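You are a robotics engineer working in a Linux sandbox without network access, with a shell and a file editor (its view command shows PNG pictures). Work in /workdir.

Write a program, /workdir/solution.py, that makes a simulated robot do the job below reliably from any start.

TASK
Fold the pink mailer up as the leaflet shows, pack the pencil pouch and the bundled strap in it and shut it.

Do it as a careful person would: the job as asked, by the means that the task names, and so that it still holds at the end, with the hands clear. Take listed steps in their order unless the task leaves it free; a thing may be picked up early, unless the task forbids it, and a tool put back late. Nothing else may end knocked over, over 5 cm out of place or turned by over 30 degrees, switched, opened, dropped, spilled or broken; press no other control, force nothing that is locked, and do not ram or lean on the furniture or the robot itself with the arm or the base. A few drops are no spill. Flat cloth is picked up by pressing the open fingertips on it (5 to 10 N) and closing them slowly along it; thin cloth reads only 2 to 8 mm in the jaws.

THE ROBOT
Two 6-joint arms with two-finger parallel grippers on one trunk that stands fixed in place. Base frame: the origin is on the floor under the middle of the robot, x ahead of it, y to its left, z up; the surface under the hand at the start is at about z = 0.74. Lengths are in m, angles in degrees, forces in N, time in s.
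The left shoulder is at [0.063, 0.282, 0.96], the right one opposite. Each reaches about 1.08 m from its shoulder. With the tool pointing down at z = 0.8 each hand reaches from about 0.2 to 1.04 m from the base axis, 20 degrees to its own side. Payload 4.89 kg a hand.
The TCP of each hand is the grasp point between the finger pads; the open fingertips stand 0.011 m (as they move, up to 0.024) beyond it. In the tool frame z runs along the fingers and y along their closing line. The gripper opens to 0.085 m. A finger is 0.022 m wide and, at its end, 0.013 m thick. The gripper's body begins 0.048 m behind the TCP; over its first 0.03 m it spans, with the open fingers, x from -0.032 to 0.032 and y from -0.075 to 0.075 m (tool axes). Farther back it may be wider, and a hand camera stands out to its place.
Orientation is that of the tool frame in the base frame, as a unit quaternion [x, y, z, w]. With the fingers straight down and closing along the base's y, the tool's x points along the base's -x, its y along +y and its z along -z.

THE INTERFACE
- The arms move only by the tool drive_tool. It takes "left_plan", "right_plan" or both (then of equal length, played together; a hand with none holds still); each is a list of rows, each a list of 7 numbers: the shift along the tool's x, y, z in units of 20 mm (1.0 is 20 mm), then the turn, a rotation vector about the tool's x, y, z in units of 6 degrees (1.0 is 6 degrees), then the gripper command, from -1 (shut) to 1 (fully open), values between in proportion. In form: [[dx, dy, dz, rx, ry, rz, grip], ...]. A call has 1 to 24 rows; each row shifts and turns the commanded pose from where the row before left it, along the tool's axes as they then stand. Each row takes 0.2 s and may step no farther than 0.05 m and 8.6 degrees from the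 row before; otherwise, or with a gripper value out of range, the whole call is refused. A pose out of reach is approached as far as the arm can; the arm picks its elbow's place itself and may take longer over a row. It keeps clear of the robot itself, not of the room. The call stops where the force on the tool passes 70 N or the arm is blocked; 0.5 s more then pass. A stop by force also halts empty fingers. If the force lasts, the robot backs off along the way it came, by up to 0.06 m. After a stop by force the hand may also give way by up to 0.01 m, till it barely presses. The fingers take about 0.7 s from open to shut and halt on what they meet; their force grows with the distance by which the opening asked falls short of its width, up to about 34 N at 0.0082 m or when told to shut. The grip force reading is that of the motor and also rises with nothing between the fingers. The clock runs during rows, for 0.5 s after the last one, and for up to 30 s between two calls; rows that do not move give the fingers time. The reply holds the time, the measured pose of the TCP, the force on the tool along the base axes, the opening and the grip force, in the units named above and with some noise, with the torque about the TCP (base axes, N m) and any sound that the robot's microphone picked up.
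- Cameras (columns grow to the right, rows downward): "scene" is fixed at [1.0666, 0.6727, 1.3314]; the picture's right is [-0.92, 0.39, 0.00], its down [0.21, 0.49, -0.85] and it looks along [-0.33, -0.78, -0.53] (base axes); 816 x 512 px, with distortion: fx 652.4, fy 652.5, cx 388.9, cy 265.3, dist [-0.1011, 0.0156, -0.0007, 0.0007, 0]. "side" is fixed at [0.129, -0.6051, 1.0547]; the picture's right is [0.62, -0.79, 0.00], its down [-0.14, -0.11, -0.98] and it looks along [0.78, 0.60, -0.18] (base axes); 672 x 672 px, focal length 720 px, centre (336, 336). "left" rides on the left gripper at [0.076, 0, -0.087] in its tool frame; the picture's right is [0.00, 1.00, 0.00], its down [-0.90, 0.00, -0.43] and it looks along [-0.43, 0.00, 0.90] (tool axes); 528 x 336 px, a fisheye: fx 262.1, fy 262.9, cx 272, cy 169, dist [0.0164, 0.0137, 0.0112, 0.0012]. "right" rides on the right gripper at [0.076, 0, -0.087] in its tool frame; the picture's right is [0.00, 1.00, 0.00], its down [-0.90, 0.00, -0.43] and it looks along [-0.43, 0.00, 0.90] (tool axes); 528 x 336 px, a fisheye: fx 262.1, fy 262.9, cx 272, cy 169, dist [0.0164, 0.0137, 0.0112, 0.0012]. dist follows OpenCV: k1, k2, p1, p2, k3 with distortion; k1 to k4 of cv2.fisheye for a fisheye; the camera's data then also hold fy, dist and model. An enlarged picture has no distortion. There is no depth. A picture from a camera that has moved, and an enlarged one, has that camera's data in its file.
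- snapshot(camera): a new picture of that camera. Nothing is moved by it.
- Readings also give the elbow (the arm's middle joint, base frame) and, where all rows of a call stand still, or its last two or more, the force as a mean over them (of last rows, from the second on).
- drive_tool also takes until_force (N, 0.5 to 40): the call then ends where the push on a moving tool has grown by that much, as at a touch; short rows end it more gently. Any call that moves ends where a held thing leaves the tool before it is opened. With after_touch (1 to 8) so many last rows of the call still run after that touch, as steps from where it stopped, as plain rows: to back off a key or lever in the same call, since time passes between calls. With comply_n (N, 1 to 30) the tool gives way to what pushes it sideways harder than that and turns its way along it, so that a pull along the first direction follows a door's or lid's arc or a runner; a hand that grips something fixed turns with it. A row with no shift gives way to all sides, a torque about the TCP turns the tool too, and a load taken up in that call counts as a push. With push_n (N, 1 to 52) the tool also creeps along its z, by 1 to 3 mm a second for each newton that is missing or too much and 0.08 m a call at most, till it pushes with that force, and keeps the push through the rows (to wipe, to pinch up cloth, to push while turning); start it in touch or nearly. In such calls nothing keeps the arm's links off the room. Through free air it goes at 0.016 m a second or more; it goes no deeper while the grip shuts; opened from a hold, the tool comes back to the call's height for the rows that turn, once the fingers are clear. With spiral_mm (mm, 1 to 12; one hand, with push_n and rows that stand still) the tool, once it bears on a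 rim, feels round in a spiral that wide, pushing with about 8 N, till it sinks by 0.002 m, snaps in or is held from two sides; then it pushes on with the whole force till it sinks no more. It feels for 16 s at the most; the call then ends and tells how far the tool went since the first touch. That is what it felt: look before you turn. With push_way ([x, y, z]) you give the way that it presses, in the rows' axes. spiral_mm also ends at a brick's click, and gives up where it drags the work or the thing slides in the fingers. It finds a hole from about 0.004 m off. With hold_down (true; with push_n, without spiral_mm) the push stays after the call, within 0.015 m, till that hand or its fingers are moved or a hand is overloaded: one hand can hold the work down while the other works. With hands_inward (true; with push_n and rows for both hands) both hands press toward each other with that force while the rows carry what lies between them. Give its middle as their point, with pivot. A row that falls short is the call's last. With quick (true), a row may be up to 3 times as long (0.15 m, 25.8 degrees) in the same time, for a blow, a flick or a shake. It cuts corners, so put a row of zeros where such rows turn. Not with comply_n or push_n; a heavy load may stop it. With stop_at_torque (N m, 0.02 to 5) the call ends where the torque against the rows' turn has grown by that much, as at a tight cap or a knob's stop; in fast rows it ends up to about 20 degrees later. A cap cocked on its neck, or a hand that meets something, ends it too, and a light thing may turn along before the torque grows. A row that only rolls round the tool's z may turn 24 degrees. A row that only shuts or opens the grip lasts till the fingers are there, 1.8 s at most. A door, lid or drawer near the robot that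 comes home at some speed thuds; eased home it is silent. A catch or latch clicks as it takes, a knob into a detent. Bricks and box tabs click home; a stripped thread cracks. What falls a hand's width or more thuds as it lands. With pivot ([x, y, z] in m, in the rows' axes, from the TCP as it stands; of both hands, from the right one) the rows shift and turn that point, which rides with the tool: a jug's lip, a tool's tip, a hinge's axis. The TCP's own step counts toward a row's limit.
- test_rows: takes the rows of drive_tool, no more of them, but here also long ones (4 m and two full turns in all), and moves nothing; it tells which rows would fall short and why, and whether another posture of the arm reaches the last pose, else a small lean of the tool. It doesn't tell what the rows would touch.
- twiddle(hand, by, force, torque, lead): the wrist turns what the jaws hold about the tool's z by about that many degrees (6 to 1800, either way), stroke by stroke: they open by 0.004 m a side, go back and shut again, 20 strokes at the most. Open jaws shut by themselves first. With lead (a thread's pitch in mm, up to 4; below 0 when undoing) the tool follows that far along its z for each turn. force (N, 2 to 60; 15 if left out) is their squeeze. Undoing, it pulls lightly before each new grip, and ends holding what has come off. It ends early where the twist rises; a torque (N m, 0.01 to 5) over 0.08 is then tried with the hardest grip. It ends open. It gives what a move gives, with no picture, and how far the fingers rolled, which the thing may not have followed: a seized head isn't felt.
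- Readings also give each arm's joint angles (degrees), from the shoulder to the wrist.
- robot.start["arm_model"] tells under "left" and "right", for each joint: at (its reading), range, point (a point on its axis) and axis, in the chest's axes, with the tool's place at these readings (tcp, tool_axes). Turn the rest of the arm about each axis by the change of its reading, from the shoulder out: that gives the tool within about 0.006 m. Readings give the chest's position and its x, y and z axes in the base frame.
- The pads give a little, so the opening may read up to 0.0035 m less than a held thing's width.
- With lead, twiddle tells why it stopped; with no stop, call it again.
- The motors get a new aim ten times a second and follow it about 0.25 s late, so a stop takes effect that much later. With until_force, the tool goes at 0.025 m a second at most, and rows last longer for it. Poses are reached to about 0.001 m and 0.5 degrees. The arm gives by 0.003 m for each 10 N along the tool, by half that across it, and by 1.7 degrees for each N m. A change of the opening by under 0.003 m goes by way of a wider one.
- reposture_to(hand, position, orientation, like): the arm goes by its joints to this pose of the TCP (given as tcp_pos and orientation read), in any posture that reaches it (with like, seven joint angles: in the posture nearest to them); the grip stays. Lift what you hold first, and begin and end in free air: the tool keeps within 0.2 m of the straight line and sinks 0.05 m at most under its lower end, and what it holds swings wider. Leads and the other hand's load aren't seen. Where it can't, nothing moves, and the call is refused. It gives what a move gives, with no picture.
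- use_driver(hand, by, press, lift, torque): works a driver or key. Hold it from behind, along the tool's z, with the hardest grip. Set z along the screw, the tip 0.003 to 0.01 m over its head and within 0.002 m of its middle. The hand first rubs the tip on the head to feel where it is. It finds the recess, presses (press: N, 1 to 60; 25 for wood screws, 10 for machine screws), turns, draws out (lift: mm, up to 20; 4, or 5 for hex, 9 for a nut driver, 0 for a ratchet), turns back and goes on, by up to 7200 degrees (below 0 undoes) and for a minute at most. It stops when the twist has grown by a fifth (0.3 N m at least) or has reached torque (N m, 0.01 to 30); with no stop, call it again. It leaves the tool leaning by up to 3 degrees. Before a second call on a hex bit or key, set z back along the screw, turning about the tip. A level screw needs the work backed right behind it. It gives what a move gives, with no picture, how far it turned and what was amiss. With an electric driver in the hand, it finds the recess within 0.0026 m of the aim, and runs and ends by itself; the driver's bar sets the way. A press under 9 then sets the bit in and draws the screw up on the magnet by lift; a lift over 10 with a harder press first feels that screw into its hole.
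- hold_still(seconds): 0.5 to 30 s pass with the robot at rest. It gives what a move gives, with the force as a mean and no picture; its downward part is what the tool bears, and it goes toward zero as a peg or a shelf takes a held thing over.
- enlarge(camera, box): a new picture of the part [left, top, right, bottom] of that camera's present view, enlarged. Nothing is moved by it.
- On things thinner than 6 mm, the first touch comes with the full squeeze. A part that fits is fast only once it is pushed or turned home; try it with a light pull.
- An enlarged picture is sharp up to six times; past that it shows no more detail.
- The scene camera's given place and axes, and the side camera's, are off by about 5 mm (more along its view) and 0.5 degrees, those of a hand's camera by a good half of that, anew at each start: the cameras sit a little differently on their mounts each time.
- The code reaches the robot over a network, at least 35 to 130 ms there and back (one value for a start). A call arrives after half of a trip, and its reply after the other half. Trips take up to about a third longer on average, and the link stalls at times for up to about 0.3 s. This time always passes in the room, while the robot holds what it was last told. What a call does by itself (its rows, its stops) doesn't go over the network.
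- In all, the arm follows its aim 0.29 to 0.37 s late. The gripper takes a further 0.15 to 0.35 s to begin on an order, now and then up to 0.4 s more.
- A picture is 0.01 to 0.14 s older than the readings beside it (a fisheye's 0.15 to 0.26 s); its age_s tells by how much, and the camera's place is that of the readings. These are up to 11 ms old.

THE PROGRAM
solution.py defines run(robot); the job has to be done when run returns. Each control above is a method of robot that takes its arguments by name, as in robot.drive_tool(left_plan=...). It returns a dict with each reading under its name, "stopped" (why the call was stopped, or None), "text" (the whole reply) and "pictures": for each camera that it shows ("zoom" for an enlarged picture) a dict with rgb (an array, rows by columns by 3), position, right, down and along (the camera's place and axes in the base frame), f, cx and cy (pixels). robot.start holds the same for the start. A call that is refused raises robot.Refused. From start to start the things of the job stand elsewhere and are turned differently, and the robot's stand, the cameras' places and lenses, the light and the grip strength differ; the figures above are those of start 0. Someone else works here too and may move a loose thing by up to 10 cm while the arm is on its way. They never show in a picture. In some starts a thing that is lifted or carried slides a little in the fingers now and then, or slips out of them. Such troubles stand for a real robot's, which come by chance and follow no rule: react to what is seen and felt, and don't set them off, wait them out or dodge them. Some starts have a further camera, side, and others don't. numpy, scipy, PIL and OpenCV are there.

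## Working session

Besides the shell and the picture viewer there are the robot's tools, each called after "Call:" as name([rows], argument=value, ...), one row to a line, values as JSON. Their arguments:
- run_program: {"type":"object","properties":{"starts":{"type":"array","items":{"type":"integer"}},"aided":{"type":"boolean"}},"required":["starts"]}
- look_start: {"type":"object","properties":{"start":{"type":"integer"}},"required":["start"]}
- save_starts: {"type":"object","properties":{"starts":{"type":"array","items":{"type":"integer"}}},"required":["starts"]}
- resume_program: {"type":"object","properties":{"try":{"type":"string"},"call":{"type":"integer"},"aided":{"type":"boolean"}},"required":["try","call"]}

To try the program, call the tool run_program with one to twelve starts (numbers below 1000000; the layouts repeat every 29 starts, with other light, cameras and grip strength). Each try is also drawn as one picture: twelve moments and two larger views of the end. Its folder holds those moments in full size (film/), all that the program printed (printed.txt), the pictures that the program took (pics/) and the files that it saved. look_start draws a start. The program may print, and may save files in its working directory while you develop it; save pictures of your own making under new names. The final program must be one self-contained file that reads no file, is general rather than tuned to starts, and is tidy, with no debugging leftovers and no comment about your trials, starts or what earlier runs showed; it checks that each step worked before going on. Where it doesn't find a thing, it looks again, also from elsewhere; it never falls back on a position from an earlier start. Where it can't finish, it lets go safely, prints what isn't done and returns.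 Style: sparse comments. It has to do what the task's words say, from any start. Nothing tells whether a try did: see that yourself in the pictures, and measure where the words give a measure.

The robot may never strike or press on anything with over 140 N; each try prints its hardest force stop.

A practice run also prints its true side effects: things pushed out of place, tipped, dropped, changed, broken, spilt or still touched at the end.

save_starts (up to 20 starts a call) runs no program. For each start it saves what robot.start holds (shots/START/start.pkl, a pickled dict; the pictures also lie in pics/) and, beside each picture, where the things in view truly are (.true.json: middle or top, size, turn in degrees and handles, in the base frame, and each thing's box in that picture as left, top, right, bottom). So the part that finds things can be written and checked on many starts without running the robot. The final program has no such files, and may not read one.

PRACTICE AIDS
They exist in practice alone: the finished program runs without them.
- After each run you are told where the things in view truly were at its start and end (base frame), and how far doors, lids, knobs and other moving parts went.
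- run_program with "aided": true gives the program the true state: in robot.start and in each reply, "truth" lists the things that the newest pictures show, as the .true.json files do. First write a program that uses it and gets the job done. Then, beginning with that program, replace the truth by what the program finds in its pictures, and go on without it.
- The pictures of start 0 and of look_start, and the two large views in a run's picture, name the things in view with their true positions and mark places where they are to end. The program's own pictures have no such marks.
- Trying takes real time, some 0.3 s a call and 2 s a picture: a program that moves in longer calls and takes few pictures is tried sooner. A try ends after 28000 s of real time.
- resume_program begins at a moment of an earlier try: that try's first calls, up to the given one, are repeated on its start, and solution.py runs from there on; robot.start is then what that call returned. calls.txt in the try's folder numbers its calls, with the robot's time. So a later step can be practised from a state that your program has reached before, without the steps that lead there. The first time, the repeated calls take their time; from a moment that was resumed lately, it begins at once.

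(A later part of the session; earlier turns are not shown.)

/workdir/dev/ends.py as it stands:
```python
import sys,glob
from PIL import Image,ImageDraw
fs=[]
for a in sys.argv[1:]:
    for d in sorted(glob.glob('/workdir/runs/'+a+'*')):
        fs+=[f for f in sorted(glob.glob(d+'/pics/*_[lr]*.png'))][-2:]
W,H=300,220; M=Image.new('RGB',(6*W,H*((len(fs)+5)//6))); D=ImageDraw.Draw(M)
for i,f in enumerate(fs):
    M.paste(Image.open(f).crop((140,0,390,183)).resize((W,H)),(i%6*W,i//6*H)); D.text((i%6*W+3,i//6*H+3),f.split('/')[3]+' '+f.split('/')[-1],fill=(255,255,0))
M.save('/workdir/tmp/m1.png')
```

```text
truly, at the end (base frame, m): pink mailer middle [0.531, -0.037, 0.741], turned -75.0 degrees; pencil pouch middle [0.52, -0.034, 0.752], turned -74.0 degrees; pink mailer inside top [0.535, -0.036, 0.743], turned -75.0 degrees; bundled strap middle [0.524, -0.039, 0.769], turned -74.0 degrees; pink mailer left wall top middle [0.508, 0.048, 0.8], turned to 91.7 degrees (shut 90.0, open 0.0); pink mailer right wall top middle [0.554, -0.121, 0.8], turned to 91.0 degrees (shut 90.0, open 0.0); pink mailer left front ear middle [0.476, 0.039, 0.771], turned to 89.4 degrees (shut 90.0, open 0.0); pink mailer left outer wall middle [0.507, 0.051, 0.771], turned to 89.5 degrees (shut 90.0, open 0.0); pink mailer right outer wall middle [0.555, -0.125, 0.771], turned to 89.5 degrees (shut 90.0, open 0.0); pink mailer right front ear middle [0.523, -0.13, 0.771], turned to 89.4 degrees (shut 90.0, open 0.0); pink mailer left lid wing middle [0.511, 0.04, 0.777], turned to 90.1 degrees (shut 90.0, open 0.0); pink mailer left inner wall middle [0.509, 0.044, 0.771], turned to 87.6 degrees (shut 90.0, open 0.0); pink mailer right lid wing middle [0.553, -0.113, 0.777], turned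 to 90.1 degrees (shut 90.0, open 0.0); pink mailer right inner wall middle [0.553, -0.118, 0.771], turned to 88.3 degrees (shut 90.0, open 0.0); pink mailer left back ear middle [0.536, 0.056, 0.769], turned to 89.5 degrees (shut 90.0, open 0.0); pink mailer right back ear middle [0.583, -0.113, 0.769], turned to 89.5 degrees (shut 90.0, open 0.0)
truly, parts that move: pink mailer right inner wall turns from 90 (shut) to 0 (open) degrees: 0 at the start, 0 to 109.4 on the way, 88.3 at the end; pink mailer right wall top turns from 90 (shut) to 0 (open) degrees: 0 at the start, 0 to 94.1 on the way, 91 at the end; pink mailer right outer wall turns from 90 (shut) to 0 (open) degrees: -0 at the start, -0.2 to 90.4 on the way, 89.5 at the end; pink mailer left lid wing turns from 90 (shut) to 0 (open) degrees: 0 at the start, -1 to 172 on the way, 90.1 at the end; pink mailer right front ear turns from 90 (shut) to 0 (open) degrees: -0 at the start, -1.2 to 159.6 on the way, 89.4 at the end; pink mailer right back ear turns from 90 (shut) to 0 (open) degrees: 0 at the start, -30.2 to 144.5 on the way, 89.5 at the end; pink mailer left back ear turns from 90 (shut) to 0 (open) degrees: 0 at the start, -30.2 to 151.7 on the way, 89.5 at the end; pink mailer left inner wall turns from 90 (shut) to 0 (open) degrees: 0 at the start, 0 to 108.5 on the way, 87.6 at the end
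Trying again, as the left hand does not hold what it should.
The mailer is folded, packed and shut.

start 134670: the program ran to its end; ended at 654 s after 324 calls; force stops 0; side effects: none; picture: runs/093_start134670/film.png
truly, at the start (base frame, m): pink mailer middle [0.69, -0.1, 0.741], turned -121.0 degrees; pencil pouch middle [0.876, 0.125, 0.749], turned -38.0 degrees; pink mailer inside top [0.694, -0.102, 0.743], turned -121.0 degrees; bundled strap middle [0.757, -0.367, 0.748], turned -169.0 degrees; pink mailer right inner wall middle [0.594, -0.259, 0.741], turned to 0.0 degrees (shut 90.0, open 0.0); pink mailer right wall top middle [0.611, -0.231, 0.741], turned to 0.0 degrees (shut 90.0, open 0.0); pink mailer right outer wall middle [0.628, -0.203, 0.741], turned to -0.0 degrees (shut 90.0, open 0.0); pink mailer right back ear middle [0.703, -0.238, 0.741], turned to 0.0 degrees (shut 90.0, open 0.0); pivot pin middle [0.665, -0.47, 0.763], turned -90.0 degrees; pink mailer right front ear middle [0.563, -0.153, 0.741], turned to -0.0 degrees (shut 90.0, open 0.0); return spring middle [0.735, -0.47, 0.755], turned -90.0 degrees; pink mailer right lid wing middle [0.78, -0.272, 0.741], turned to 0.0 degrees (shut 90.0, open 0.0); press ram middle [0.815, -0.47, 0.791], turned -90.0 degrees; ball grip middle [0.665, -0.555, 0.758], turned -90.0 degrees; pink mailer back wall middle [0.762, -0.143, 0.741], turned to -0.0 degrees (shut 90.0, open 0.0); upper die middle [0.735, -0.555, 0.752], turned -90.0 degrees
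truly, at the end (base frame, m): pink mailer middle [0.615, -0.034, 0.741], turned -90.0 degrees; pencil pouch middle [0.605, -0.029, 0.752], turned -90.0 degrees; pink mailer inside top [0.619, -0.034, 0.743], turned -90.0 degrees; bundled strap middle [0.607, -0.035, 0.769], turned -90.0 degrees; pink mailer left wall top middle [0.614, 0.053, 0.8], turned to 91.9 degrees (shut 90.0, open 0.0); pink mailer right wall top middle [0.616, -0.122, 0.8], turned to 91.8 degrees (shut 90.0, open 0.0); pink mailer left front ear middle [0.582, 0.053, 0.771], turned to 89.4 degrees (shut 90.0, open 0.0); pink mailer left outer wall middle [0.614, 0.057, 0.771], turned to 89.5 degrees (shut 90.0, open 0.0); pink mailer right outer wall middle [0.616, -0.125, 0.771], turned to 89.5 degrees (shut 90.0, open 0.0); pink mailer right front ear middle [0.583, -0.122, 0.771], turned to 89.4 degrees (shut 90.0, open 0.0); pink mailer left lid wing middle [0.615, 0.045, 0.777], turned to 90.1 degrees (shut 90.0, open 0.0); pink mailer left inner wall middle [0.614, 0.05, 0.771], turned to 87.4 degrees (shut 90.0, open 0.0); pink mailer right lid wing middle [0.616, -0.113, 0.777], turned to 90.9 degrees (shut 90.0, open 0.0); pink mailer right inner wall middle [0.616, -0.118, 0.771], turned to 87.5 degrees (shut 90.0, open 0.0); pink mailer right back ear middle [0.645, -0.122, 0.769], turned to 89.5 degrees (shut 90.0, open 0.0); pink mailer left back ear middle [0.644, 0.053, 0.769], turned to 89.5 degrees (shut 90.0, open 0.0)
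truly, parts that move: pink mailer right inner wall turns from 90 (shut) to 0 (open) degrees: 0 at the start, 0 to 102.4 on the way, 87.5 at the end; pink mailer right wall top turns from 90 (shut) to 0 (open) degrees: 0 at the start, 0 to 94.5 on the way, 91.8 at the end; pink mailer right outer wall turns from 90 (shut) to 0 (open) degrees: -0 at the start, -0 to 90.4 on the way, 89.5 at the end; pink mailer right back ear turns from 90 (shut) to 0 (open) degrees: 0 at the start, -28 to 146.5 on the way, 89.5 at the end; pink mailer right front ear turns from 90 (shut) to 0 (open) degrees: -0 at the start, -1.1 to 151.2 on the way, 89.4 at the end; pink mailer right lid wing turns from 90 (shut) to 0 (open) degrees: 0 at the start, 0 to 172 on the way, 90.9 at the end; pink mailer back wall turns from 90 (shut) to 0 (open) degrees: -0 at the start, -0 to 150.6 on the way, 91.3 at the end; pink mailer lid turns from 90 (shut) to 0 (open) degrees: -0 at the start, -7.9 to 95.2 on the way, 91.2 at the end
The mailer is folded, packed and shut.

start 843373: the program ran to its end; ended at 683 s after 329 calls; force stops 0; side effects: none; picture: runs/093_start843373/film.png
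truly, at the start (base frame, m): pink mailer middle [0.707, 0.104, 0.741], turned -95.0 degrees; pencil pouch middle [0.931, 0.251, 0.749], turned -22.0 degrees; pink mailer inside top [0.711, 0.103, 0.743], turned -95.0 degrees; bundled strap middle [0.885, -0.154, 0.748], turned 151.0 degrees; pink mailer left front ear middle [0.636, 0.222, 0.741], turned to -0.0 degrees (shut 90.0, open 0.0); pink mailer left wall top middle [0.722, 0.257, 0.741], turned to 0.0 degrees (shut 90.0, open 0.0); pink mailer left inner wall middle [0.725, 0.289, 0.741], turned to 0.0 degrees (shut 90.0, open 0.0); pink mailer left outer wall middle [0.719, 0.224, 0.741], turned to -0.0 degrees (shut 90.0, open 0.0); pink mailer front wall middle [0.625, 0.112, 0.741], turned to 0.0 degrees (shut 90.0, open 0.0); pink mailer left back ear middle [0.8, 0.207, 0.741], turned to 0.0 degrees (shut 90.0, open 0.0); pink mailer right front ear middle [0.615, 0.001, 0.741], turned to -0.0 degrees (shut 90.0, open 0.0); pink mailer back wall middle [0.791, 0.096, 0.741], turned to -0.0 degrees (shut 90.0, open 0.0); pink mailer right outer wall middle [0.696, -0.016, 0.741], turned to -0.0 degrees (shut 90.0, open 0.0)
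truly, at the end (base frame, m): pink mailer middle [0.664, 0.088, 0.741], turned -85.0 degrees; pencil pouch middle [0.657, 0.093, 0.752], turned -85.0 degrees; pink mailer inside top [0.668, 0.088, 0.743], turned -85.0 degrees; bundled strap middle [0.658, 0.089, 0.769], turned -84.0 degrees; pink mailer left wall top middle [0.657, 0.175, 0.8], turned to 91.9 degrees (shut 90.0, open 0.0); pink mailer right wall top middle [0.672, 0.0, 0.801], turned to 89.1 degrees (shut 90.0, open 0.0); pink mailer left front ear middle [0.625, 0.172, 0.771], turned to 89.4 degrees (shut 90.0, open 0.0); pivot pin middle [0.715, -0.27, 0.763], turned -90.0 degrees; pink mailer left outer wall middle [0.657, 0.178, 0.771], turned to 89.5 degrees (shut 90.0, open 0.0); pink mailer right outer wall middle [0.672, -0.003, 0.771], turned to 89.5 degrees (shut 90.0, open 0.0); pink mailer right front ear middle [0.64, -0.002, 0.771], turned to 89.4 degrees (shut 90.0, open 0.0); pink mailer right lid wing middle [0.672, 0.008, 0.777], turned to 89.3 degrees (shut 90.0, open 0.0); pink mailer left lid wing middle [0.658, 0.166, 0.777], turned to 91.2 degrees (shut 90.0, open 0.0); pink mailer left inner wall middle [0.657, 0.171, 0.771], turned to 87.4 degrees (shut 90.0, open 0.0); pink mailer right inner wall middle [0.671, 0.004, 0.772], turned to 90.2 degrees (shut 90.0, open 0.0); pink mailer right back ear middle [0.701, 0.003, 0.769], turned to 89.5 degrees (shut 90.0, open 0.0)
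truly, parts that move: pink mailer left front ear turns from 90 (shut) to 0 (open) degrees: -0 at the start, -1.2 to 157 on the way, 89.4 at the end; pink mailer left wall top turns from 90 (shut) to 0 (open) degrees: 0 at the start, 0 to 93.9 on the way, 91.9 at the end; pink mailer left inner wall turns from 90 (shut) to 0 (open) degrees: 0 at the start, 0 to 101.8 on the way, 87.4 at the end; pink mailer left outer wall turns from 90 (shut) to 0 (open) degrees: -0 at the start, -0.1 to 90.4 on the way, 89.5 at the end; pink mailer front wall turns from 90 (shut) to 0 (open) degrees: 0 at the start, 0 to 96.4 on the way, 86.3 at the end; pink mailer left back ear turns from 90 (shut) to 0 (open) degrees: 0 at the start, -27.4 to 148.6 on the way, 89.5 at the end; pink mailer right front ear turns from 90 (shut) to 0 (open) degrees: -0 at the start, -1.2 to 152.3 on the way, 89.4 at the end; pink mailer back wall turns from 90 (shut) to 0 (open) degrees: -0 at the start, -0 to 149.9 on the way, 91.3 at the end
The mailer is folded, packed and shut.

start 14091: the program ran to its end; ended at 667 s after 332 calls; force stops 0; side effects: none; picture: runs/093_start14091/film.png
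truly, at the start (base frame, m): pink mailer middle [0.718, 0.113, 0.741], turned -114.0 degrees; pencil pouch middle [0.922, 0.308, 0.749], turned 179.0 degrees; pink mailer inside top [0.721, 0.111, 0.743], turned -114.0 degrees; bundled strap middle [0.824, -0.159, 0.748], turned 135.0 degrees; pink mailer right inner wall middle [0.643, -0.057, 0.741], turned to 0.0 degrees (shut 90.0, open 0.0); pink mailer right wall top middle [0.656, -0.027, 0.741], turned to 0.0 degrees (shut 90.0, open 0.0); pink mailer right outer wall middle [0.669, 0.003, 0.741], turned to -0.0 degrees (shut 90.0, open 0.0); pivot pin middle [0.715, -0.27, 0.763], turned -90.0 degrees; pink mailer left front ear middle [0.687, 0.248, 0.741], turned to -0.0 degrees (shut 90.0, open 0.0); pink mailer front wall middle [0.642, 0.146, 0.741], turned to 0.0 degrees (shut 90.0, open 0.0); pink mailer right back ear middle [0.748, -0.022, 0.741], turned to 0.0 degrees (shut 90.0, open 0.0); pink mailer right front ear middle [0.598, 0.044, 0.741], turned to -0.0 degrees (shut 90.0, open 0.0); return spring middle [0.785, -0.27, 0.755], turned -90.0 degrees; pink mailer left outer wall middle [0.766, 0.223, 0.741], turned to -0.0 degrees (shut 90.0, open 0.0); ball grip middle [0.715, -0.355, 0.758], turned -90.0 degrees; pink mailer left wall top middle [0.78, 0.253, 0.741], turned to 0.0 degrees (shut 90.0, open 0.0)
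truly, at the end (base frame, m): pink mailer middle [0.663, 0.107, 0.741], turned -86.0 degrees; pencil pouch middle [0.657, 0.109, 0.752], turned 95.0 degrees; pink mailer inside top [0.667, 0.107, 0.743], turned -86.0 degrees; bundled strap middle [0.658, 0.108, 0.769], turned -85.0 degrees; pink mailer left wall top middle [0.656, 0.195, 0.8], turned to 91.4 degrees (shut 90.0, open 0.0); pink mailer right wall top middle [0.67, 0.02, 0.8], turned to 90.9 degrees (shut 90.0, open 0.0); pink mailer left outer wall middle [0.656, 0.198, 0.771], turned to 89.5 degrees (shut 90.0, open 0.0); pink mailer left front ear middle [0.625, 0.192, 0.771], turned to 89.4 degrees (shut 90.0, open 0.0); pink mailer right outer wall middle [0.67, 0.016, 0.771], turned to 89.5 degrees (shut 90.0, open 0.0); pink mailer right front ear middle [0.638, 0.017, 0.771], turned to 89.4 degrees (shut 90.0, open 0.0); pink mailer left lid wing middle [0.658, 0.186, 0.777], turned to 91.1 degrees (shut 90.0, open 0.0); pink mailer left inner wall middle [0.657, 0.191, 0.771], turned to 87.9 degrees (shut 90.0, open 0.0); pink mailer right lid wing middle [0.67, 0.028, 0.777], turned to 90.1 degrees (shut 90.0, open 0.0); pink mailer right inner wall middle [0.669, 0.024, 0.771], turned to 88.4 degrees (shut 90.0, open 0.0); pink mailer right back ear middle [0.699, 0.022, 0.769], turned to 89.5 degrees (shut 90.0, open 0.0); pink mailer left back ear middle [0.686, 0.197, 0.769], turned to 89.5 degrees (shut 90.0, open 0.0)
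truly, parts that move: pink mailer right inner wall turns from 90 (shut) to 0 (open) degrees: 0 at the start, 0 to 109.4 on the way, 88.4 at the end; pink mailer right wall top turns from 90 (shut) to 0 (open) degrees: 0 at the start, 0 to 94 on the way, 90.9 at the end; pink mailer right outer wall turns from 90 (shut) to 0 (open) degrees: -0 at the start, -0 to 90.3 on the way, 89.5 at the end; pink mailer left front ear turns from 90 (shut) to 0 (open) degrees: -0 at the start, -1 to 151.9 on the way, 89.4 at the end; pink mailer front wall turns from 90 (shut) to 0 (open) degrees: 0 at the start, 0 to 98 on the way, 87 at the end; pink mailer right back ear turns from 90 (shut) to 0 (open) degrees: 0 at the start, -25.4 to 153.4 on the way, 89.5 at the end; pink mailer right front ear turns from 90 (shut) to 0 (open) degrees: -0 at the start, -1 to 145.1 on the way, 89.4 at the end; pink mailer left outer wall turns from 90 (shut) to 0 (open) degrees: -0 at the start, -0.1 to 90.4 on the way, 89.5 at the end
The mailer is folded, packed and shut.

start 192443: the program ran to its end; ended at 764 s after 380 calls; force stops 0; side effects: none; picture: runs/093_start192443/film.png
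truly, at the start (base frame, m): pink mailer middle [0.725, -0.098, 0.741], turned -71.0 degrees; pencil pouch middle [0.832, 0.165, 0.749], turned -6.0 degrees; pink mailer inside top [0.729, -0.097, 0.743], turned -71.0 degrees; bundled strap middle [0.956, -0.273, 0.748], turned 101.0 degrees; pivot pin middle [0.715, -0.42, 0.763], turned -90.0 degrees; pink mailer right front ear middle [0.683, -0.23, 0.741], turned to -0.0 degrees (shut 90.0, open 0.0); pink mailer left inner wall middle [0.665, 0.078, 0.741], turned to 0.0 degrees (shut 90.0, open 0.0); ball grip middle [0.715, -0.505, 0.758], turned -90.0 degrees; return spring middle [0.785, -0.42, 0.755], turned -90.0 degrees; pink mailer left wall top middle [0.675, 0.047, 0.741], turned to 0.0 degrees (shut 90.0, open 0.0); pink mailer right inner wall middle [0.785, -0.274, 0.741], turned to 0.0 degrees (shut 90.0, open 0.0); pink mailer right wall top middle [0.775, -0.243, 0.741], turned to 0.0 degrees (shut 90.0, open 0.0); pink mailer right outer wall middle [0.764, -0.212, 0.741], turned to -0.0 degrees (shut 90.0, open 0.0); pink mailer front wall middle [0.646, -0.125, 0.741], turned to 0.0 degrees (shut 90.0, open 0.0); pink mailer left outer wall middle [0.686, 0.016, 0.741], turned to -0.0 degrees (shut 90.0, open 0.0); press ram middle [0.865, -0.42, 0.791], turned -90.0 degrees
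truly, at the end (base frame, m): pink mailer middle [0.665, -0.04, 0.741], turned -89.0 degrees; pencil pouch middle [0.659, -0.037, 0.752], turned -89.0 degrees; pink mailer inside top [0.669, -0.04, 0.743], turned -89.0 degrees; bundled strap middle [0.66, -0.042, 0.769], turned -88.0 degrees; pink mailer left wall top middle [0.664, 0.047, 0.8], turned to 91.8 degrees (shut 90.0, open 0.0); pink mailer right wall top middle [0.666, -0.128, 0.8], turned to 91.0 degrees (shut 90.0, open 0.0); pink mailer left front ear middle [0.631, 0.047, 0.771], turned to 89.4 degrees (shut 90.0, open 0.0); pink mailer left outer wall middle [0.664, 0.051, 0.771], turned to 89.5 degrees (shut 90.0, open 0.0); pink mailer right outer wall middle [0.666, -0.132, 0.771], turned to 89.5 degrees (shut 90.0, open 0.0); pink mailer right front ear middle [0.634, -0.129, 0.771], turned to 89.4 degrees (shut 90.0, open 0.0); pink mailer right lid wing middle [0.667, -0.12, 0.777], turned to 89.1 degrees (shut 90.0, open 0.0); pink mailer left lid wing middle [0.664, 0.039, 0.777], turned to 90.7 degrees (shut 90.0, open 0.0); pink mailer left inner wall middle [0.664, 0.043, 0.771], turned to 87.5 degrees (shut 90.0, open 0.0); pink mailer right inner wall middle [0.666, -0.124, 0.771], turned to 88.3 degrees (shut 90.0, open 0.0); pink mailer right back ear middle [0.696, -0.128, 0.769], turned to 89.5 degrees (shut 90.0, open 0.0); pink mailer left back ear middle [0.693, 0.048, 0.769], turned to 89.5 degrees (shut 90.0, open 0.0)
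truly, parts that move: pink mailer right front ear turns from 90 (shut) to 0 (open) degrees: -0 at the start, -1.1 to 151.1 on the way, 89.4 at the end; pink mailer left inner wall turns from 90 (shut) to 0 (open) degrees: 0 at the start, 0 to 108.7 on the way, 87.5 at the end; pink mailer left wall top turns from 90 (shut) to 0 (open) degrees: 0 at the start, 0 to 93.9 on the way, 91.8 at the end; pink mailer right inner wall turns from 90 (shut) to 0 (open) degrees: 0 at the start, -1 to 102.7 on the way, 88.3 at the end; pink mailer right wall top turns from 90 (shut) to 0 (open) degrees: 0 at the start, 0 to 94.5 on the way, 91 at the end; pink mailer right outer wall turns from 90 (shut) to 0 (open) degrees: -0 at the start, -0.1 to 90.4 on the way, 89.5 at the end; pink mailer front wall turns from 90 (shut) to 0 (open) degrees: 0 at the start, 0 to 96.9 on the way, 85.6 at the end; pink mailer left outer wall turns from 90 (shut) to 0 (open) degrees: -0 at the start, -0 to 90.4 on the way, 89.5 at the end
Trying again, as the mailer has slipped.
The mailer is folded, packed and shut.

start 940878: the program ran to its end; ended at 761 s after 385 calls; force stops 0; side effects: none; picture: runs/093_start940878/film.png
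truly, at the start (base frame, m): pink mailer middle [0.642, -0.134, 0.741], turned -98.0 degrees; pencil pouch middle [0.853, 0.101, 0.749], turned 6.0 degrees; pink mailer inside top [0.646, -0.135, 0.743], turned -98.0 degrees; bundled strap middle [0.89, -0.322, 0.748], turned 102.0 degrees; pink mailer left inner wall middle [0.669, 0.049, 0.741], turned to 0.0 degrees (shut 90.0, open 0.0); pink mailer left wall top middle [0.664, 0.017, 0.741], turned to 0.0 degrees (shut 90.0, open 0.0); pink mailer left outer wall middle [0.659, -0.015, 0.741], turned to -0.0 degrees (shut 90.0, open 0.0); pink mailer left front ear middle [0.577, -0.012, 0.741], turned to -0.0 degrees (shut 90.0, open 0.0); pivot pin middle [0.665, -0.47, 0.763], turned -90.0 degrees; pink mailer right inner wall middle [0.614, -0.318, 0.741], turned to 0.0 degrees (shut 90.0, open 0.0); pink mailer right wall top middle [0.619, -0.286, 0.741], turned to 0.0 degrees (shut 90.0, open 0.0); pink mailer left back ear middle [0.739, -0.036, 0.741], turned to 0.0 degrees (shut 90.0, open 0.0); ball grip middle [0.665, -0.555, 0.758], turned -90.0 degrees; pink mailer right front ear middle [0.544, -0.232, 0.741], turned to -0.0 degrees (shut 90.0, open 0.0); pink mailer right outer wall middle [0.624, -0.253, 0.741], turned to -0.0 degrees (shut 90.0, open 0.0); return spring middle [0.735, -0.47, 0.755], turned -90.0 degrees
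truly, at the end (base frame, m): pink mailer middle [0.616, -0.09, 0.741], turned -85.0 degrees; pencil pouch middle [0.611, -0.087, 0.752], turned -84.0 degrees; pink mailer inside top [0.62, -0.089, 0.743], turned -85.0 degrees; bundled strap middle [0.612, -0.09, 0.769], turned -84.0 degrees; pink mailer right wall top middle [0.624, -0.177, 0.8], turned to 92.5 degrees (shut 90.0, open 0.0); pink mailer left wall top middle [0.608, -0.002, 0.801], turned to 89.6 degrees (shut 90.0, open 0.0); pink mailer right outer wall middle [0.624, -0.18, 0.771], turned to 89.5 degrees (shut 90.0, open 0.0); pink mailer right front ear middle [0.592, -0.18, 0.771], turned to 89.4 degrees (shut 90.0, open 0.0); pink mailer left outer wall middle [0.608, 0.001, 0.771], turned to 89.5 degrees (shut 90.0, open 0.0); pink mailer left front ear middle [0.576, -0.005, 0.771], turned to 89.4 degrees (shut 90.0, open 0.0); pink mailer right lid wing middle [0.624, -0.169, 0.777], turned to 90.4 degrees (shut 90.0, open 0.0); pink mailer right inner wall middle [0.624, -0.173, 0.771], turned to 86.8 degrees (shut 90.0, open 0.0); pink mailer left lid wing middle [0.609, -0.01, 0.777], turned to 89.5 degrees (shut 90.0, open 0.0); pink mailer left inner wall middle [0.608, -0.006, 0.772], turned to 89.7 degrees (shut 90.0, open 0.0); pink mailer right back ear middle [0.654, -0.174, 0.769], turned to 89.5 degrees (shut 90.0, open 0.0); pink mailer left back ear middle [0.637, 0.0, 0.769], turned to 89.5 degrees (shut 90.0, open 0.0)
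truly, parts that move: pink mailer left inner wall turns from 90 (shut) to 0 (open) degrees: 0 at the start, 0 to 106.6 on the way, 89.7 at the end; pink mailer left wall top turns from 90 (shut) to 0 (open) degrees: 0 at the start, 0 to 92.7 on the way, 89.6 at the end; pink mailer left outer wall turns from 90 (shut) to 0 (open) degrees: -0 at the start, -0.1 to 90.4 on the way, 89.5 at the end; pink mailer left front ear turns from 90 (shut) to 0 (open) degrees: -0 at the start, -1.1 to 149.1 on the way, 89.4 at the end; pink mailer right inner wall turns from 90 (shut) to 0 (open) degrees: 0 at the start, 0 to 109.5 on the way, 86.8 at the end; pink mailer right wall top turns from 90 (shut) to 0 (open) degrees: 0 at the start, 0 to 94.4 on the way, 92.5 at the end; pink mailer left back ear turns from 90 (shut) to 0 (open) degrees: 0 at the start, -27.8 to 144.2 on the way, 89.5 at the end; pink mailer right front ear turns from 90 (shut) to 0 (open) degrees: -0 at the start, -1.1 to 151.4 on the way, 89.4 at the end
Trying again, as the right hand does not hold what it should.
The mailer is folded, packed and shut.

start 359551: the program ran to its end; ended at 687 s after 324 calls; force stops 0; side effects: none; picture: runs/093_start359551/film.png
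truly, at the start (base frame, m): pink mailer middle [0.725, 0.025, 0.741], turned -90.0 degrees; pencil pouch middle [0.868, 0.305, 0.749], turned -35.0 degrees; pink mailer inside top [0.729, 0.025, 0.743], turned -90.0 degrees; bundled strap middle [0.895, -0.174, 0.748], turned -8.0 degrees; pivot pin middle [0.715, -0.27, 0.763], turned -90.0 degrees; ball grip middle [0.715, -0.355, 0.758], turned -90.0 degrees; pink mailer right inner wall middle [0.726, -0.161, 0.741], turned to 0.0 degrees (shut 90.0, open 0.0); return spring middle [0.785, -0.27, 0.755], turned -90.0 degrees; pink mailer right front ear middle [0.644, -0.087, 0.741], turned to -0.0 degrees (shut 90.0, open 0.0); pink mailer right wall top middle [0.726, -0.128, 0.741], turned to 0.0 degrees (shut 90.0, open 0.0); pink mailer right outer wall middle [0.726, -0.095, 0.741], turned to -0.0 degrees (shut 90.0, open 0.0); press ram middle [0.865, -0.27, 0.791], turned -90.0 degrees; upper die middle [0.785, -0.355, 0.752], turned -90.0 degrees; pink mailer left inner wall middle [0.724, 0.211, 0.741], turned to 0.0 degrees (shut 90.0, open 0.0); pink mailer left wall top middle [0.724, 0.178, 0.741], turned to 0.0 degrees (shut 90.0, open 0.0); lower die middle [0.865, -0.328, 0.762], turned -90.0 degrees
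truly, at the end (base frame, m): pink mailer middle [0.673, 0.095, 0.741], turned -89.0 degrees; pencil pouch middle [0.668, 0.098, 0.752], turned -89.0 degrees; pink mailer inside top [0.677, 0.095, 0.743], turned -89.0 degrees; bundled strap middle [0.667, 0.097, 0.769], turned 92.0 degrees; pink mailer right wall top middle [0.674, 0.008, 0.8], turned to 90.7 degrees (shut 90.0, open 0.0); pink mailer left wall top middle [0.671, 0.183, 0.8], turned to 91.2 degrees (shut 90.0, open 0.0); pink mailer right outer wall middle [0.674, 0.004, 0.771], turned to 89.5 degrees (shut 90.0, open 0.0); pink mailer left front ear middle [0.639, 0.182, 0.771], turned to 89.4 degrees (shut 90.0, open 0.0); pink mailer left outer wall middle [0.671, 0.186, 0.771], turned to 89.5 degrees (shut 90.0, open 0.0); pink mailer right front ear middle [0.642, 0.007, 0.771], turned to 89.4 degrees (shut 90.0, open 0.0); pink mailer right lid wing middle [0.675, 0.016, 0.777], turned to 90.7 degrees (shut 90.0, open 0.0); pink mailer right inner wall middle [0.674, 0.011, 0.771], turned to 88.6 degrees (shut 90.0, open 0.0); pink mailer left lid wing middle [0.672, 0.174, 0.777], turned to 90.9 degrees (shut 90.0, open 0.0); pink mailer left inner wall middle [0.671, 0.179, 0.771], turned to 88.1 degrees (shut 90.0, open 0.0); pivot pin middle [0.715, -0.27, 0.763], turned -90.0 degrees; pink mailer right back ear middle [0.704, 0.008, 0.769], turned to 89.5 degrees (shut 90.0, open 0.0)
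truly, parts that move: pink mailer right inner wall turns from 90 (shut) to 0 (open) degrees: 0 at the start, 0 to 109.5 on the way, 88.6 at the end; pink mailer right front ear turns from 90 (shut) to 0 (open) degrees: -0 at the start, -1.2 to 150.5 on the way, 89.4 at the end; pink mailer right wall top turns from 90 (shut) to 0 (open) degrees: 0 at the start, 0 to 93.6 on the way, 90.7 at the end; pink mailer right outer wall turns from 90 (shut) to 0 (open) degrees: -0 at the start, -0.1 to 90.4 on the way, 89.5 at the end; pink mailer left inner wall turns from 90 (shut) to 0 (open) degrees: 0 at the start, 0 to 108.1 on the way, 88.1 at the end; pink mailer left wall top turns from 90 (shut) to 0 (open) degrees: 0 at the start, 0 to 94.3 on the way, 91.2 at the end; pink mailer left outer wall turns from 90 (shut) to 0 (open) degrees: -0 at the start, -0 to 90.4 on the way, 89.5 at the end; pink mailer left front ear turns from 90 (shut) to 0 (open) degrees: -0 at the start, -1.2 to 154.6 on the way, 89.4 at the end
The mailer is folded, packed and shut.
```

```bash
cd /workdir && cmp solution.py tmp/final_v6.py && echo same && ls -d runs/093_* && for d in runs/093_*; do echo "$d: $(cat $d/printed.txt | tr '\n' '|')"; done && python dev/ends.py 093_start && ls -la tmp/m1.png
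```

```text
same
runs/093_start134670
runs/093_start14091
runs/093_start192443
runs/093_start359551
runs/093_start474837
runs/093_start657735
runs/093_start768724
runs/093_start810909
runs/093_start843373
runs/093_start940878
runs/093_start946345
runs/093_start965567
runs/093_start134670: The mailer is folded, packed and shut.|
runs/093_start14091: The mailer is folded, packed and shut.|
runs/093_start192443: Trying again, as the mailer has slipped.|The mailer is folded, packed and shut.|
runs/093_start359551: The mailer is folded, packed and shut.|
runs/093_start474837: The mailer is folded, packed and shut.|
runs/093_start657735: The mailer is folded, packed and shut.|
runs/093_start768724: Trying again, as the left hand does not hold what it should.|The mailer is folded, packed and shut.|
runs/093_start810909: The mailer is folded, packed and shut.|
runs/093_start843373: The mailer is folded, packed and shut.|
runs/093_start940878: Trying again, as the right hand does not hold what it should.|The mailer is folded, packed and shut.|
runs/093_start946345: The mailer is folded, packed and shut.|
runs/093_start965567: The mailer is folded, packed and shut.|
-rw-r--r-- 1 agent agent 1655731 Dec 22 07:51 tmp/m1.png
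```

View /workdir/tmp/m1.png

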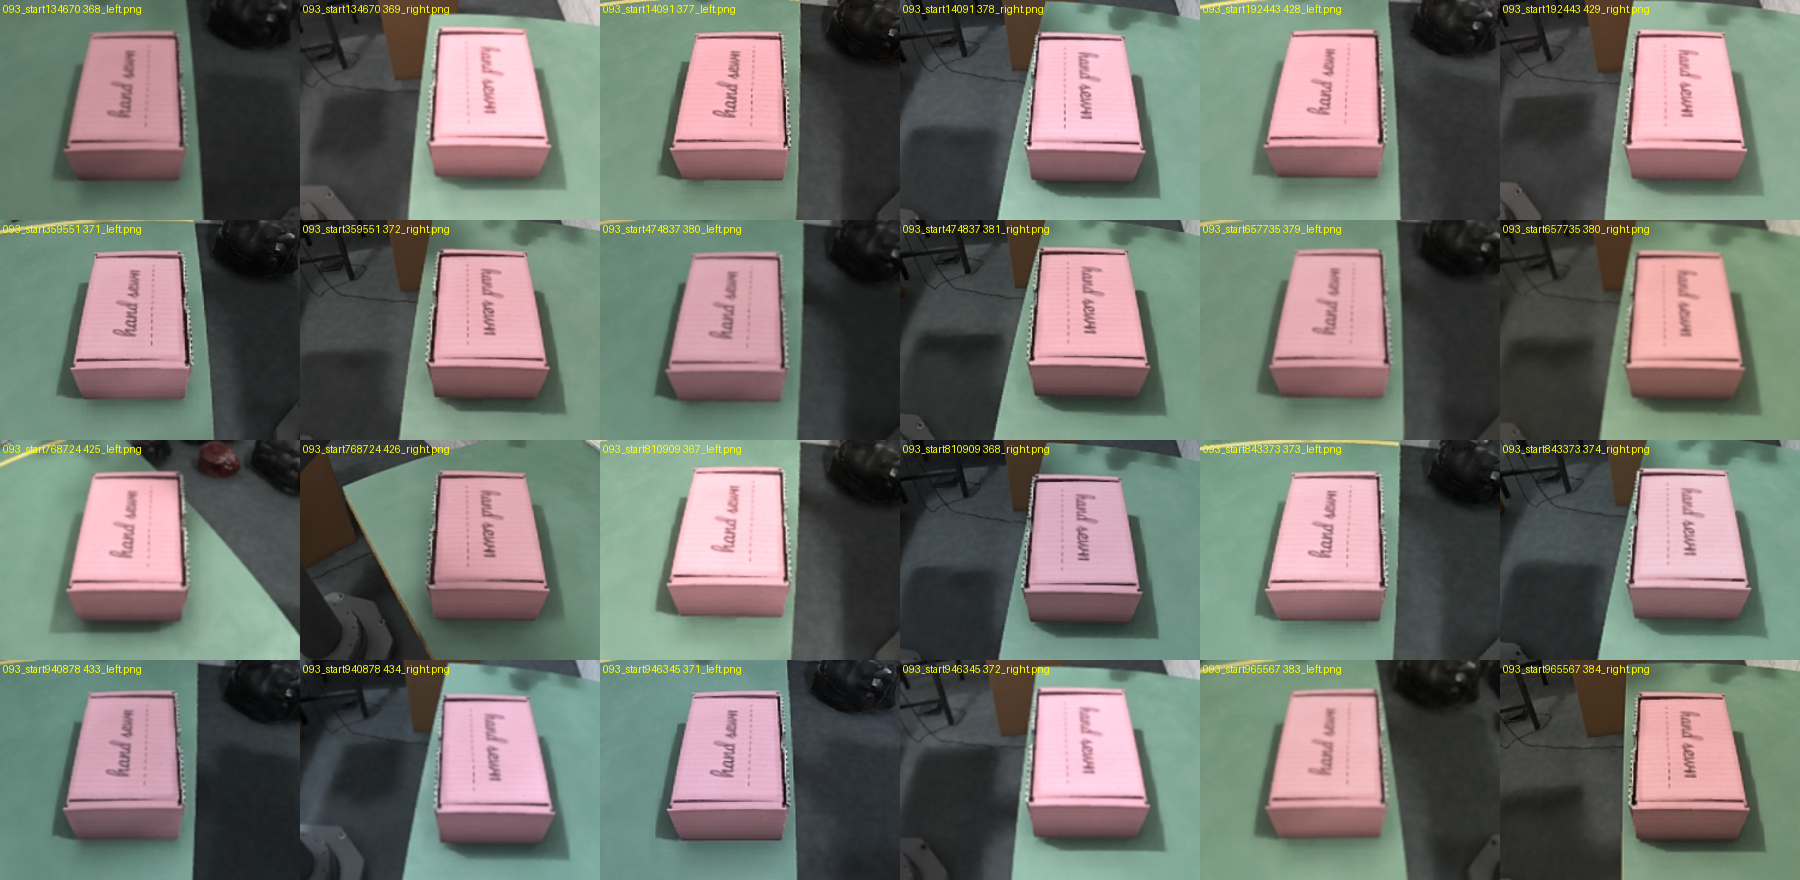

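```bash
cd /workdir && grep -n "does not hold what it should\|has slipped" solution.py; grep -n "open(\|imwrite\|truth\|pickle\|np.load\|np.save" solution.py; grep -n "#" solution.py | head -40; for s in 768724 940878 192443; do echo == $s; grep -n -i "left the tool\|leaves\|thud\|slip\|fell\|drop" runs/093_start$s/calls.txt | cut -c1-260 | head; done; head -c 900 runs/093_start768724/calls.txt
```

```text
733:            raise Trouble('the %s hand does not hold what it should' % hand)
809:            raise Trouble('the mailer has slipped')
1397:    def reopen(self, hand, to):
1417:                self.reopen(hand, to)
384:# Colours are log(red / green) and log(blue / green); scores are correlations with a pattern of colours.
== 768724
== 940878
== 192443
1 4.6 s drive_tool
2 5.7 s hold_still
3 5.8 s snapshot
4 6.1 s snapshot
5 12.2 s drive_tool
6 13.3 s hold_still
7 13.5 s snapshot
8 13.6 s snapshot
9 30.4 s drive_tool
10 35.5 s drive_tool
11 37.5 s drive_tool
12 39.3 s drive_tool
13 40.4 s hold_still
14 40.6 s snapshot
15 43.1 s drive_tool
16 46.0 s drive_tool
17 47.7 s drive_tool
18 50.5 s drive_tool
19 51.6 s hold_still
20 51.8 s snapshot
21 51.9 s snapshot
22 53.8 s drive_tool
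23 55.2 s drive_tool
24 57.3 s drive_tool
25 59.1 s drive_tool
26 61.9 s drive_tool
27 63.0 s hold_still
28 63.1 s snapshot
29 63.3 s snapshot
30 65.1 s drive_tool
31 66.2 s drive_tool
32 68.2 s drive_tool
33 70.0 s drive_tool
34 72.8 s drive_tool
35 73.9 s hold_still
36 74.0 s snapshot
37 74.2 s snapshot
38 76.1 s drive_tool
39 77.2 s drive_tool
40 79.4 s drive_tool
41 81.1 s drive_tool
42 85.1 s drive_tool
43 86.2 s hold_still
44 86.4 s snapshot
45 86.5 s sna
```

```bash
cd /workdir && sed -n 722,736p solution.py; sed -n 798,812p solution.py; grep -n "\.pinch(\|\.grip(\|\.clasp(\|\.hold(" solution.py | head -20; grep -n "Trying again" -B14 -A8 solution.py | head -70
```

```text
                break
            self.go(hand, self.at(hand).shifted(-UP * np.clip(left, 1, 3)), step=3)
        self.go(hand, self.at(hand).shifted(.35 * self.force(hand) @ self.mailer.frame.R))

    def pinch(self, hand, pose, thickness):
        self.go(hand, pose, step=3)
        self.go(hand, pose)
        self.feel(hand, thickness)

    def feel(self, hand, thickness):
        if not thickness - 2.2 - .04 * thickness < self.gap(hand) < thickness + 4:
            raise Trouble('the %s hand does not hold what it should' % hand)

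    def holds_card(self, hand):
        return 1.5 < self.gap(hand) < 7
    def inspect(self, hands, *unsure):
        """Looks at the mailer with free hands, if need be from several places."""
        for nearer in 0, 60, -50:
            self.stand_by(*hands, nearer=nearer)
            pictures = self.look(*hands)
            if self.recognise(pictures, unsure):
                return pictures
        raise Trouble('the mailer is not to be seen')

    def require_place(self, frame, within):
        if self.mailer.frame.apart(frame) > within:
            raise Trouble('the mailer has slipped')

    def require(self, name, least):
        if self.mailer.angle[name] < least:
739:        self.grip(hand, gap)
948:        self.pinch(hand, pinch, CARD)
1024:        self.pinch(hand, pinch, CARD)
1079:        self.pinch(hand, pinch, CARD)
1165:        self.grip(hand, 40)
1281:        self.pinch(hand, grasp.jaws(item.width - 12), item.width)
1322:        self.grip(hand, item.width + 7)
1365:        self.pinch(holder, pinch, CARD)
1382:        self.pinch(holder, pinch, 10)
1480-            hand = self.nearer_hand()
1481-            self.draw(hand, self.place, 0)
1482-            self.release(hand, 60, 60)
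1483-            self.inspect(SIDE, 'front', *unsure)
1484-
1485-    def attempt(self, step, unsure):
1486-        for tried in range(TRIES):
1487-            try:
1488-                if tried and self.bench:
1489-                    self.recover(unsure)
1490-                return step()
1491-            except Trouble as trouble:
1492-                if tried == TRIES - 1:
1493-                    raise
1494:                print('Trying again, as %s.' % trouble)
1495-                self.let_go()
1496-
1497-
1498-def run(robot):
1499-    job = Job(robot)
1500-    steps = job.steps()
1501-    for done, (_, step, unsure) in enumerate(steps):
1502-        try:
```

View /workdir/runs/093_start768724/film.png

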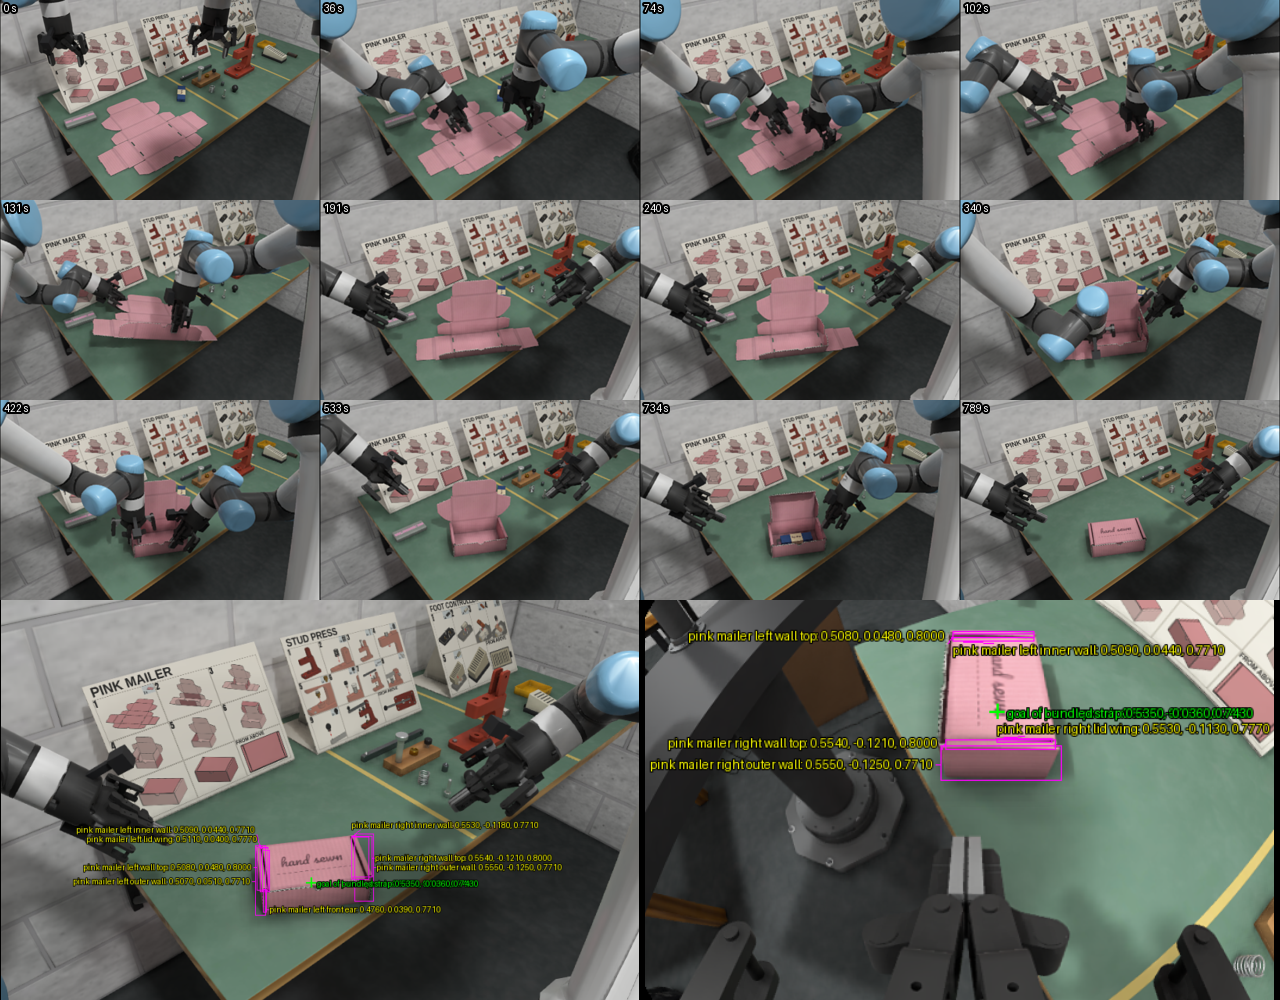

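View /workdir/runs/093_start940878/film.png

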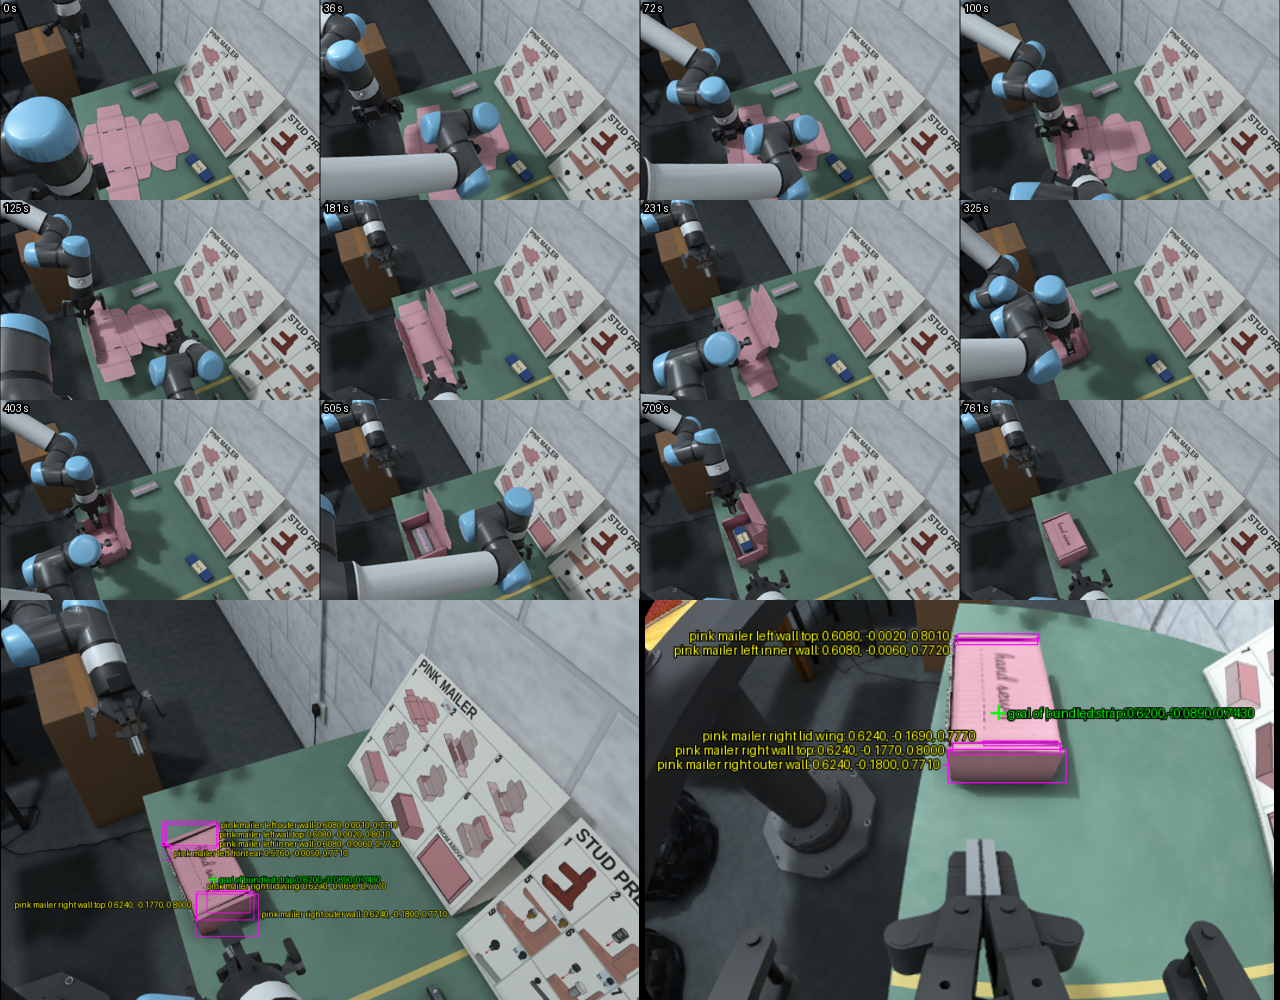

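```bash
cd /workdir && sed -n 1268,1335p solution.py; for s in 768724 940878; do ls runs/093_start$s/pics/*.png | wc -l; ls runs/093_start$s/pics/*.png | tail -130 | xargs -n1 basename | tr '\n' ' '; echo; done; cat runs/093_start768724/pics/426_right.json | head -c 600
```

```text
                continue
            hand, azimuth, lean = plan
            self.fetch(hand, self.passage(item, *plan)[0].jaws(FULL).back(90))
            if self.spot(item, hand):
                break
        else:
            raise Trouble('the %s cannot be taken' % item.name)
        azimuth += (item.frame.yaw - self.mailer.frame.yaw - azimuth + 90) % 180 - 90
        grasp, *path = self.passage(item, hand, azimuth, lean)
        around = grasp.jaws(item.width + 24)
        self.go(hand, around.back(60), around.back(28))
        if self.go(hand, around, step=5, until_force=8):
            raise Trouble('a finger has met the %s' % item.name)
        self.pinch(hand, grasp.jaws(item.width - 12), item.width)
        path = [pose.jaws(item.width - 12) for pose in path]
        self.go(hand, *path, step=20, swing=6)
        self.feel(hand, item.width)
        x, y, z = self.pose(hand).tip()
        held = Frame(x, y, self.mailer.frame.yaw + OUTWARD[hand], z - grasp.tip()[2])
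        return hand, lean, path, item.slid(*self.look(hand), held)

    def packed(self, item, floor, hand):
        """Looks into the mailer. Tells whether the item lies there."""
        over = Pose.of_tip(vec(0, -30, 115), turn(ACROSS, 8) @ tool(OUTWARD[hand]), FULL)
        self.go(hand, over)
        pictures = self.look(hand)
        self.go(hand, over.shifted(200 * SIDE[hand] * ACROSS))
        self.inspect(SIDE)
        found = item.find(pictures, self.mailer.frame.o, 50, FAINT, BENCH + floor, PINK)
        return found is not None and abs(self.mailer.frame.into(found.o)[0]) < 30

    def pack(self, item, floor):
        if item.frame is None:
            hand = self.nearer_hand()
            self.travel({hand: Pose.of_tip(vec(200 * SIDE[hand], -30, 115), tool(OUTWARD[hand]), FULL)}, 115)
            if self.packed(item, floor, hand):
                return
            self.sight(item)
        try:
            hand, lean, path, slid = self.pick(item)
        finally:
            item.frame = None
        angle = np.radians(lean)
        low = 70 - 43 * np.cos(angle) + 13 * np.sin(angle)
        x, y = -SIDE[hand] * slid, min(0, self.mailer.point('lid', 35, 0, CARD / 2)[1] - 66)
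        R = turn(ACROSS, 8) @ tool(OUTWARD[hand], OUTWARD[hand], lean)
        over, near, inside = (Pose.of_tip(vec(x, *at), R, item.width).jaws(item.width - 12)
                              for at in ((y - 8, 95), (y, low + 12), (y, low)))
        self.go(hand, over, step=20)
        self.feel(hand, item.width)
        if self.go(hand, near, step=5, until_force=4):
            self.go(hand, over, *path[::-1], step=20, swing=6)
            raise Trouble('the %s has met a wall' % item.name)
        self.go(hand, inside, step=3, until_force=4)
        self.grip(hand, item.width + 7)
        self.go(hand, self.at(hand).shifted(vec(0, -10, 70)))
        if not self.packed(item, floor, hand):
            raise Trouble('the %s is not in the mailer' % item.name)

    def slope(self):
        """How far the lid has come from flat open."""
        return self.mailer.angle['back'] + self.mailer.angle['lid']

    def lid(self, slope=None):
        """The mailer with its lid at that slope, and the turn from an upright lid to that."""
        slope = self.slope() if slope is None else slope
        return self.mailer.folded({'lid': slope - self.mailer.angle['back']}), turn(ACROSS, slope - 90)

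65
000_left.png 000_right.png 000_scene.png 000_side.png 004_left.png 005_right.png 009_left.png 010_right.png 018_right.png 026_left.png 027_right.png 036_left.png 037_right.png 046_left.png 047_right.png 056_left.png 057_right.png 067_left.png 080_left.png 092_left.png 093_right.png 103_left.png 104_right.png 116_left.png 117_right.png 125_right.png 138_right.png 144_left.png 145_right.png 153_left.png 165_left.png 173_left.png 192_right.png 198_right.png 222_left.png 223_right.png 230_left.png 237_left.png 259_left.png 260_right.png 266_left.png 281_left.png 282_right.png 288_left.png 293_left.png 294_right.png 298_left.png 299_right.png 305_left.png 313_left.png 322_left.png 327_left.png 328_right.png 334_right.png 342_right.png 351_right.png 356_left.png 357_right.png 364_right.png 377_left.png 378_right.png 395_left.png 396_right.png 425_left.png 426_right.png 
65
000_left.png 000_right.png 000_scene.png 000_side.png 004_left.png 005_right.png 009_left.png 010_right.png 020_left.png 027_left.png 028_right.png 037_left.png 038_right.png 047_left.png 048_right.png 057_left.png 058_right.png 068_right.png 081_right.png 093_left.png 094_right.png 104_left.png 105_right.png 117_left.png 118_right.png 126_right.png 139_right.png 144_left.png 145_right.png 153_left.png 166_left.png 174_left.png 194_right.png 200_right.png 226_left.png 227_right.png 234_left.png 241_left.png 263_left.png 264_right.png 269_left.png 278_left.png 286_left.png 292_left.png 293_right.png 299_right.png 318_left.png 319_right.png 325_right.png 330_left.png 331_right.png 335_left.png 336_right.png 344_right.png 351_right.png 360_right.png 365_left.png 366_right.png 373_left.png 386_left.png 387_right.png 404_left.png 405_right.png 433_left.png 434_right.png 
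{"position": [0.5713, -0.2921, 1.0386], "right": [0.9624, 0.2716, 0.0007], "down": [0.2475, -0.8761, -0.4137], "along": [-0.1118, 0.3984, -0.9104], "f": 262.1, "cx": 272.0, "cy": 169.0, "fy": 262.9, "dist": [0.0164, 0.0137, 0.0112, 0.0012], "model": "fisheye", "age_s": 0.216}
```

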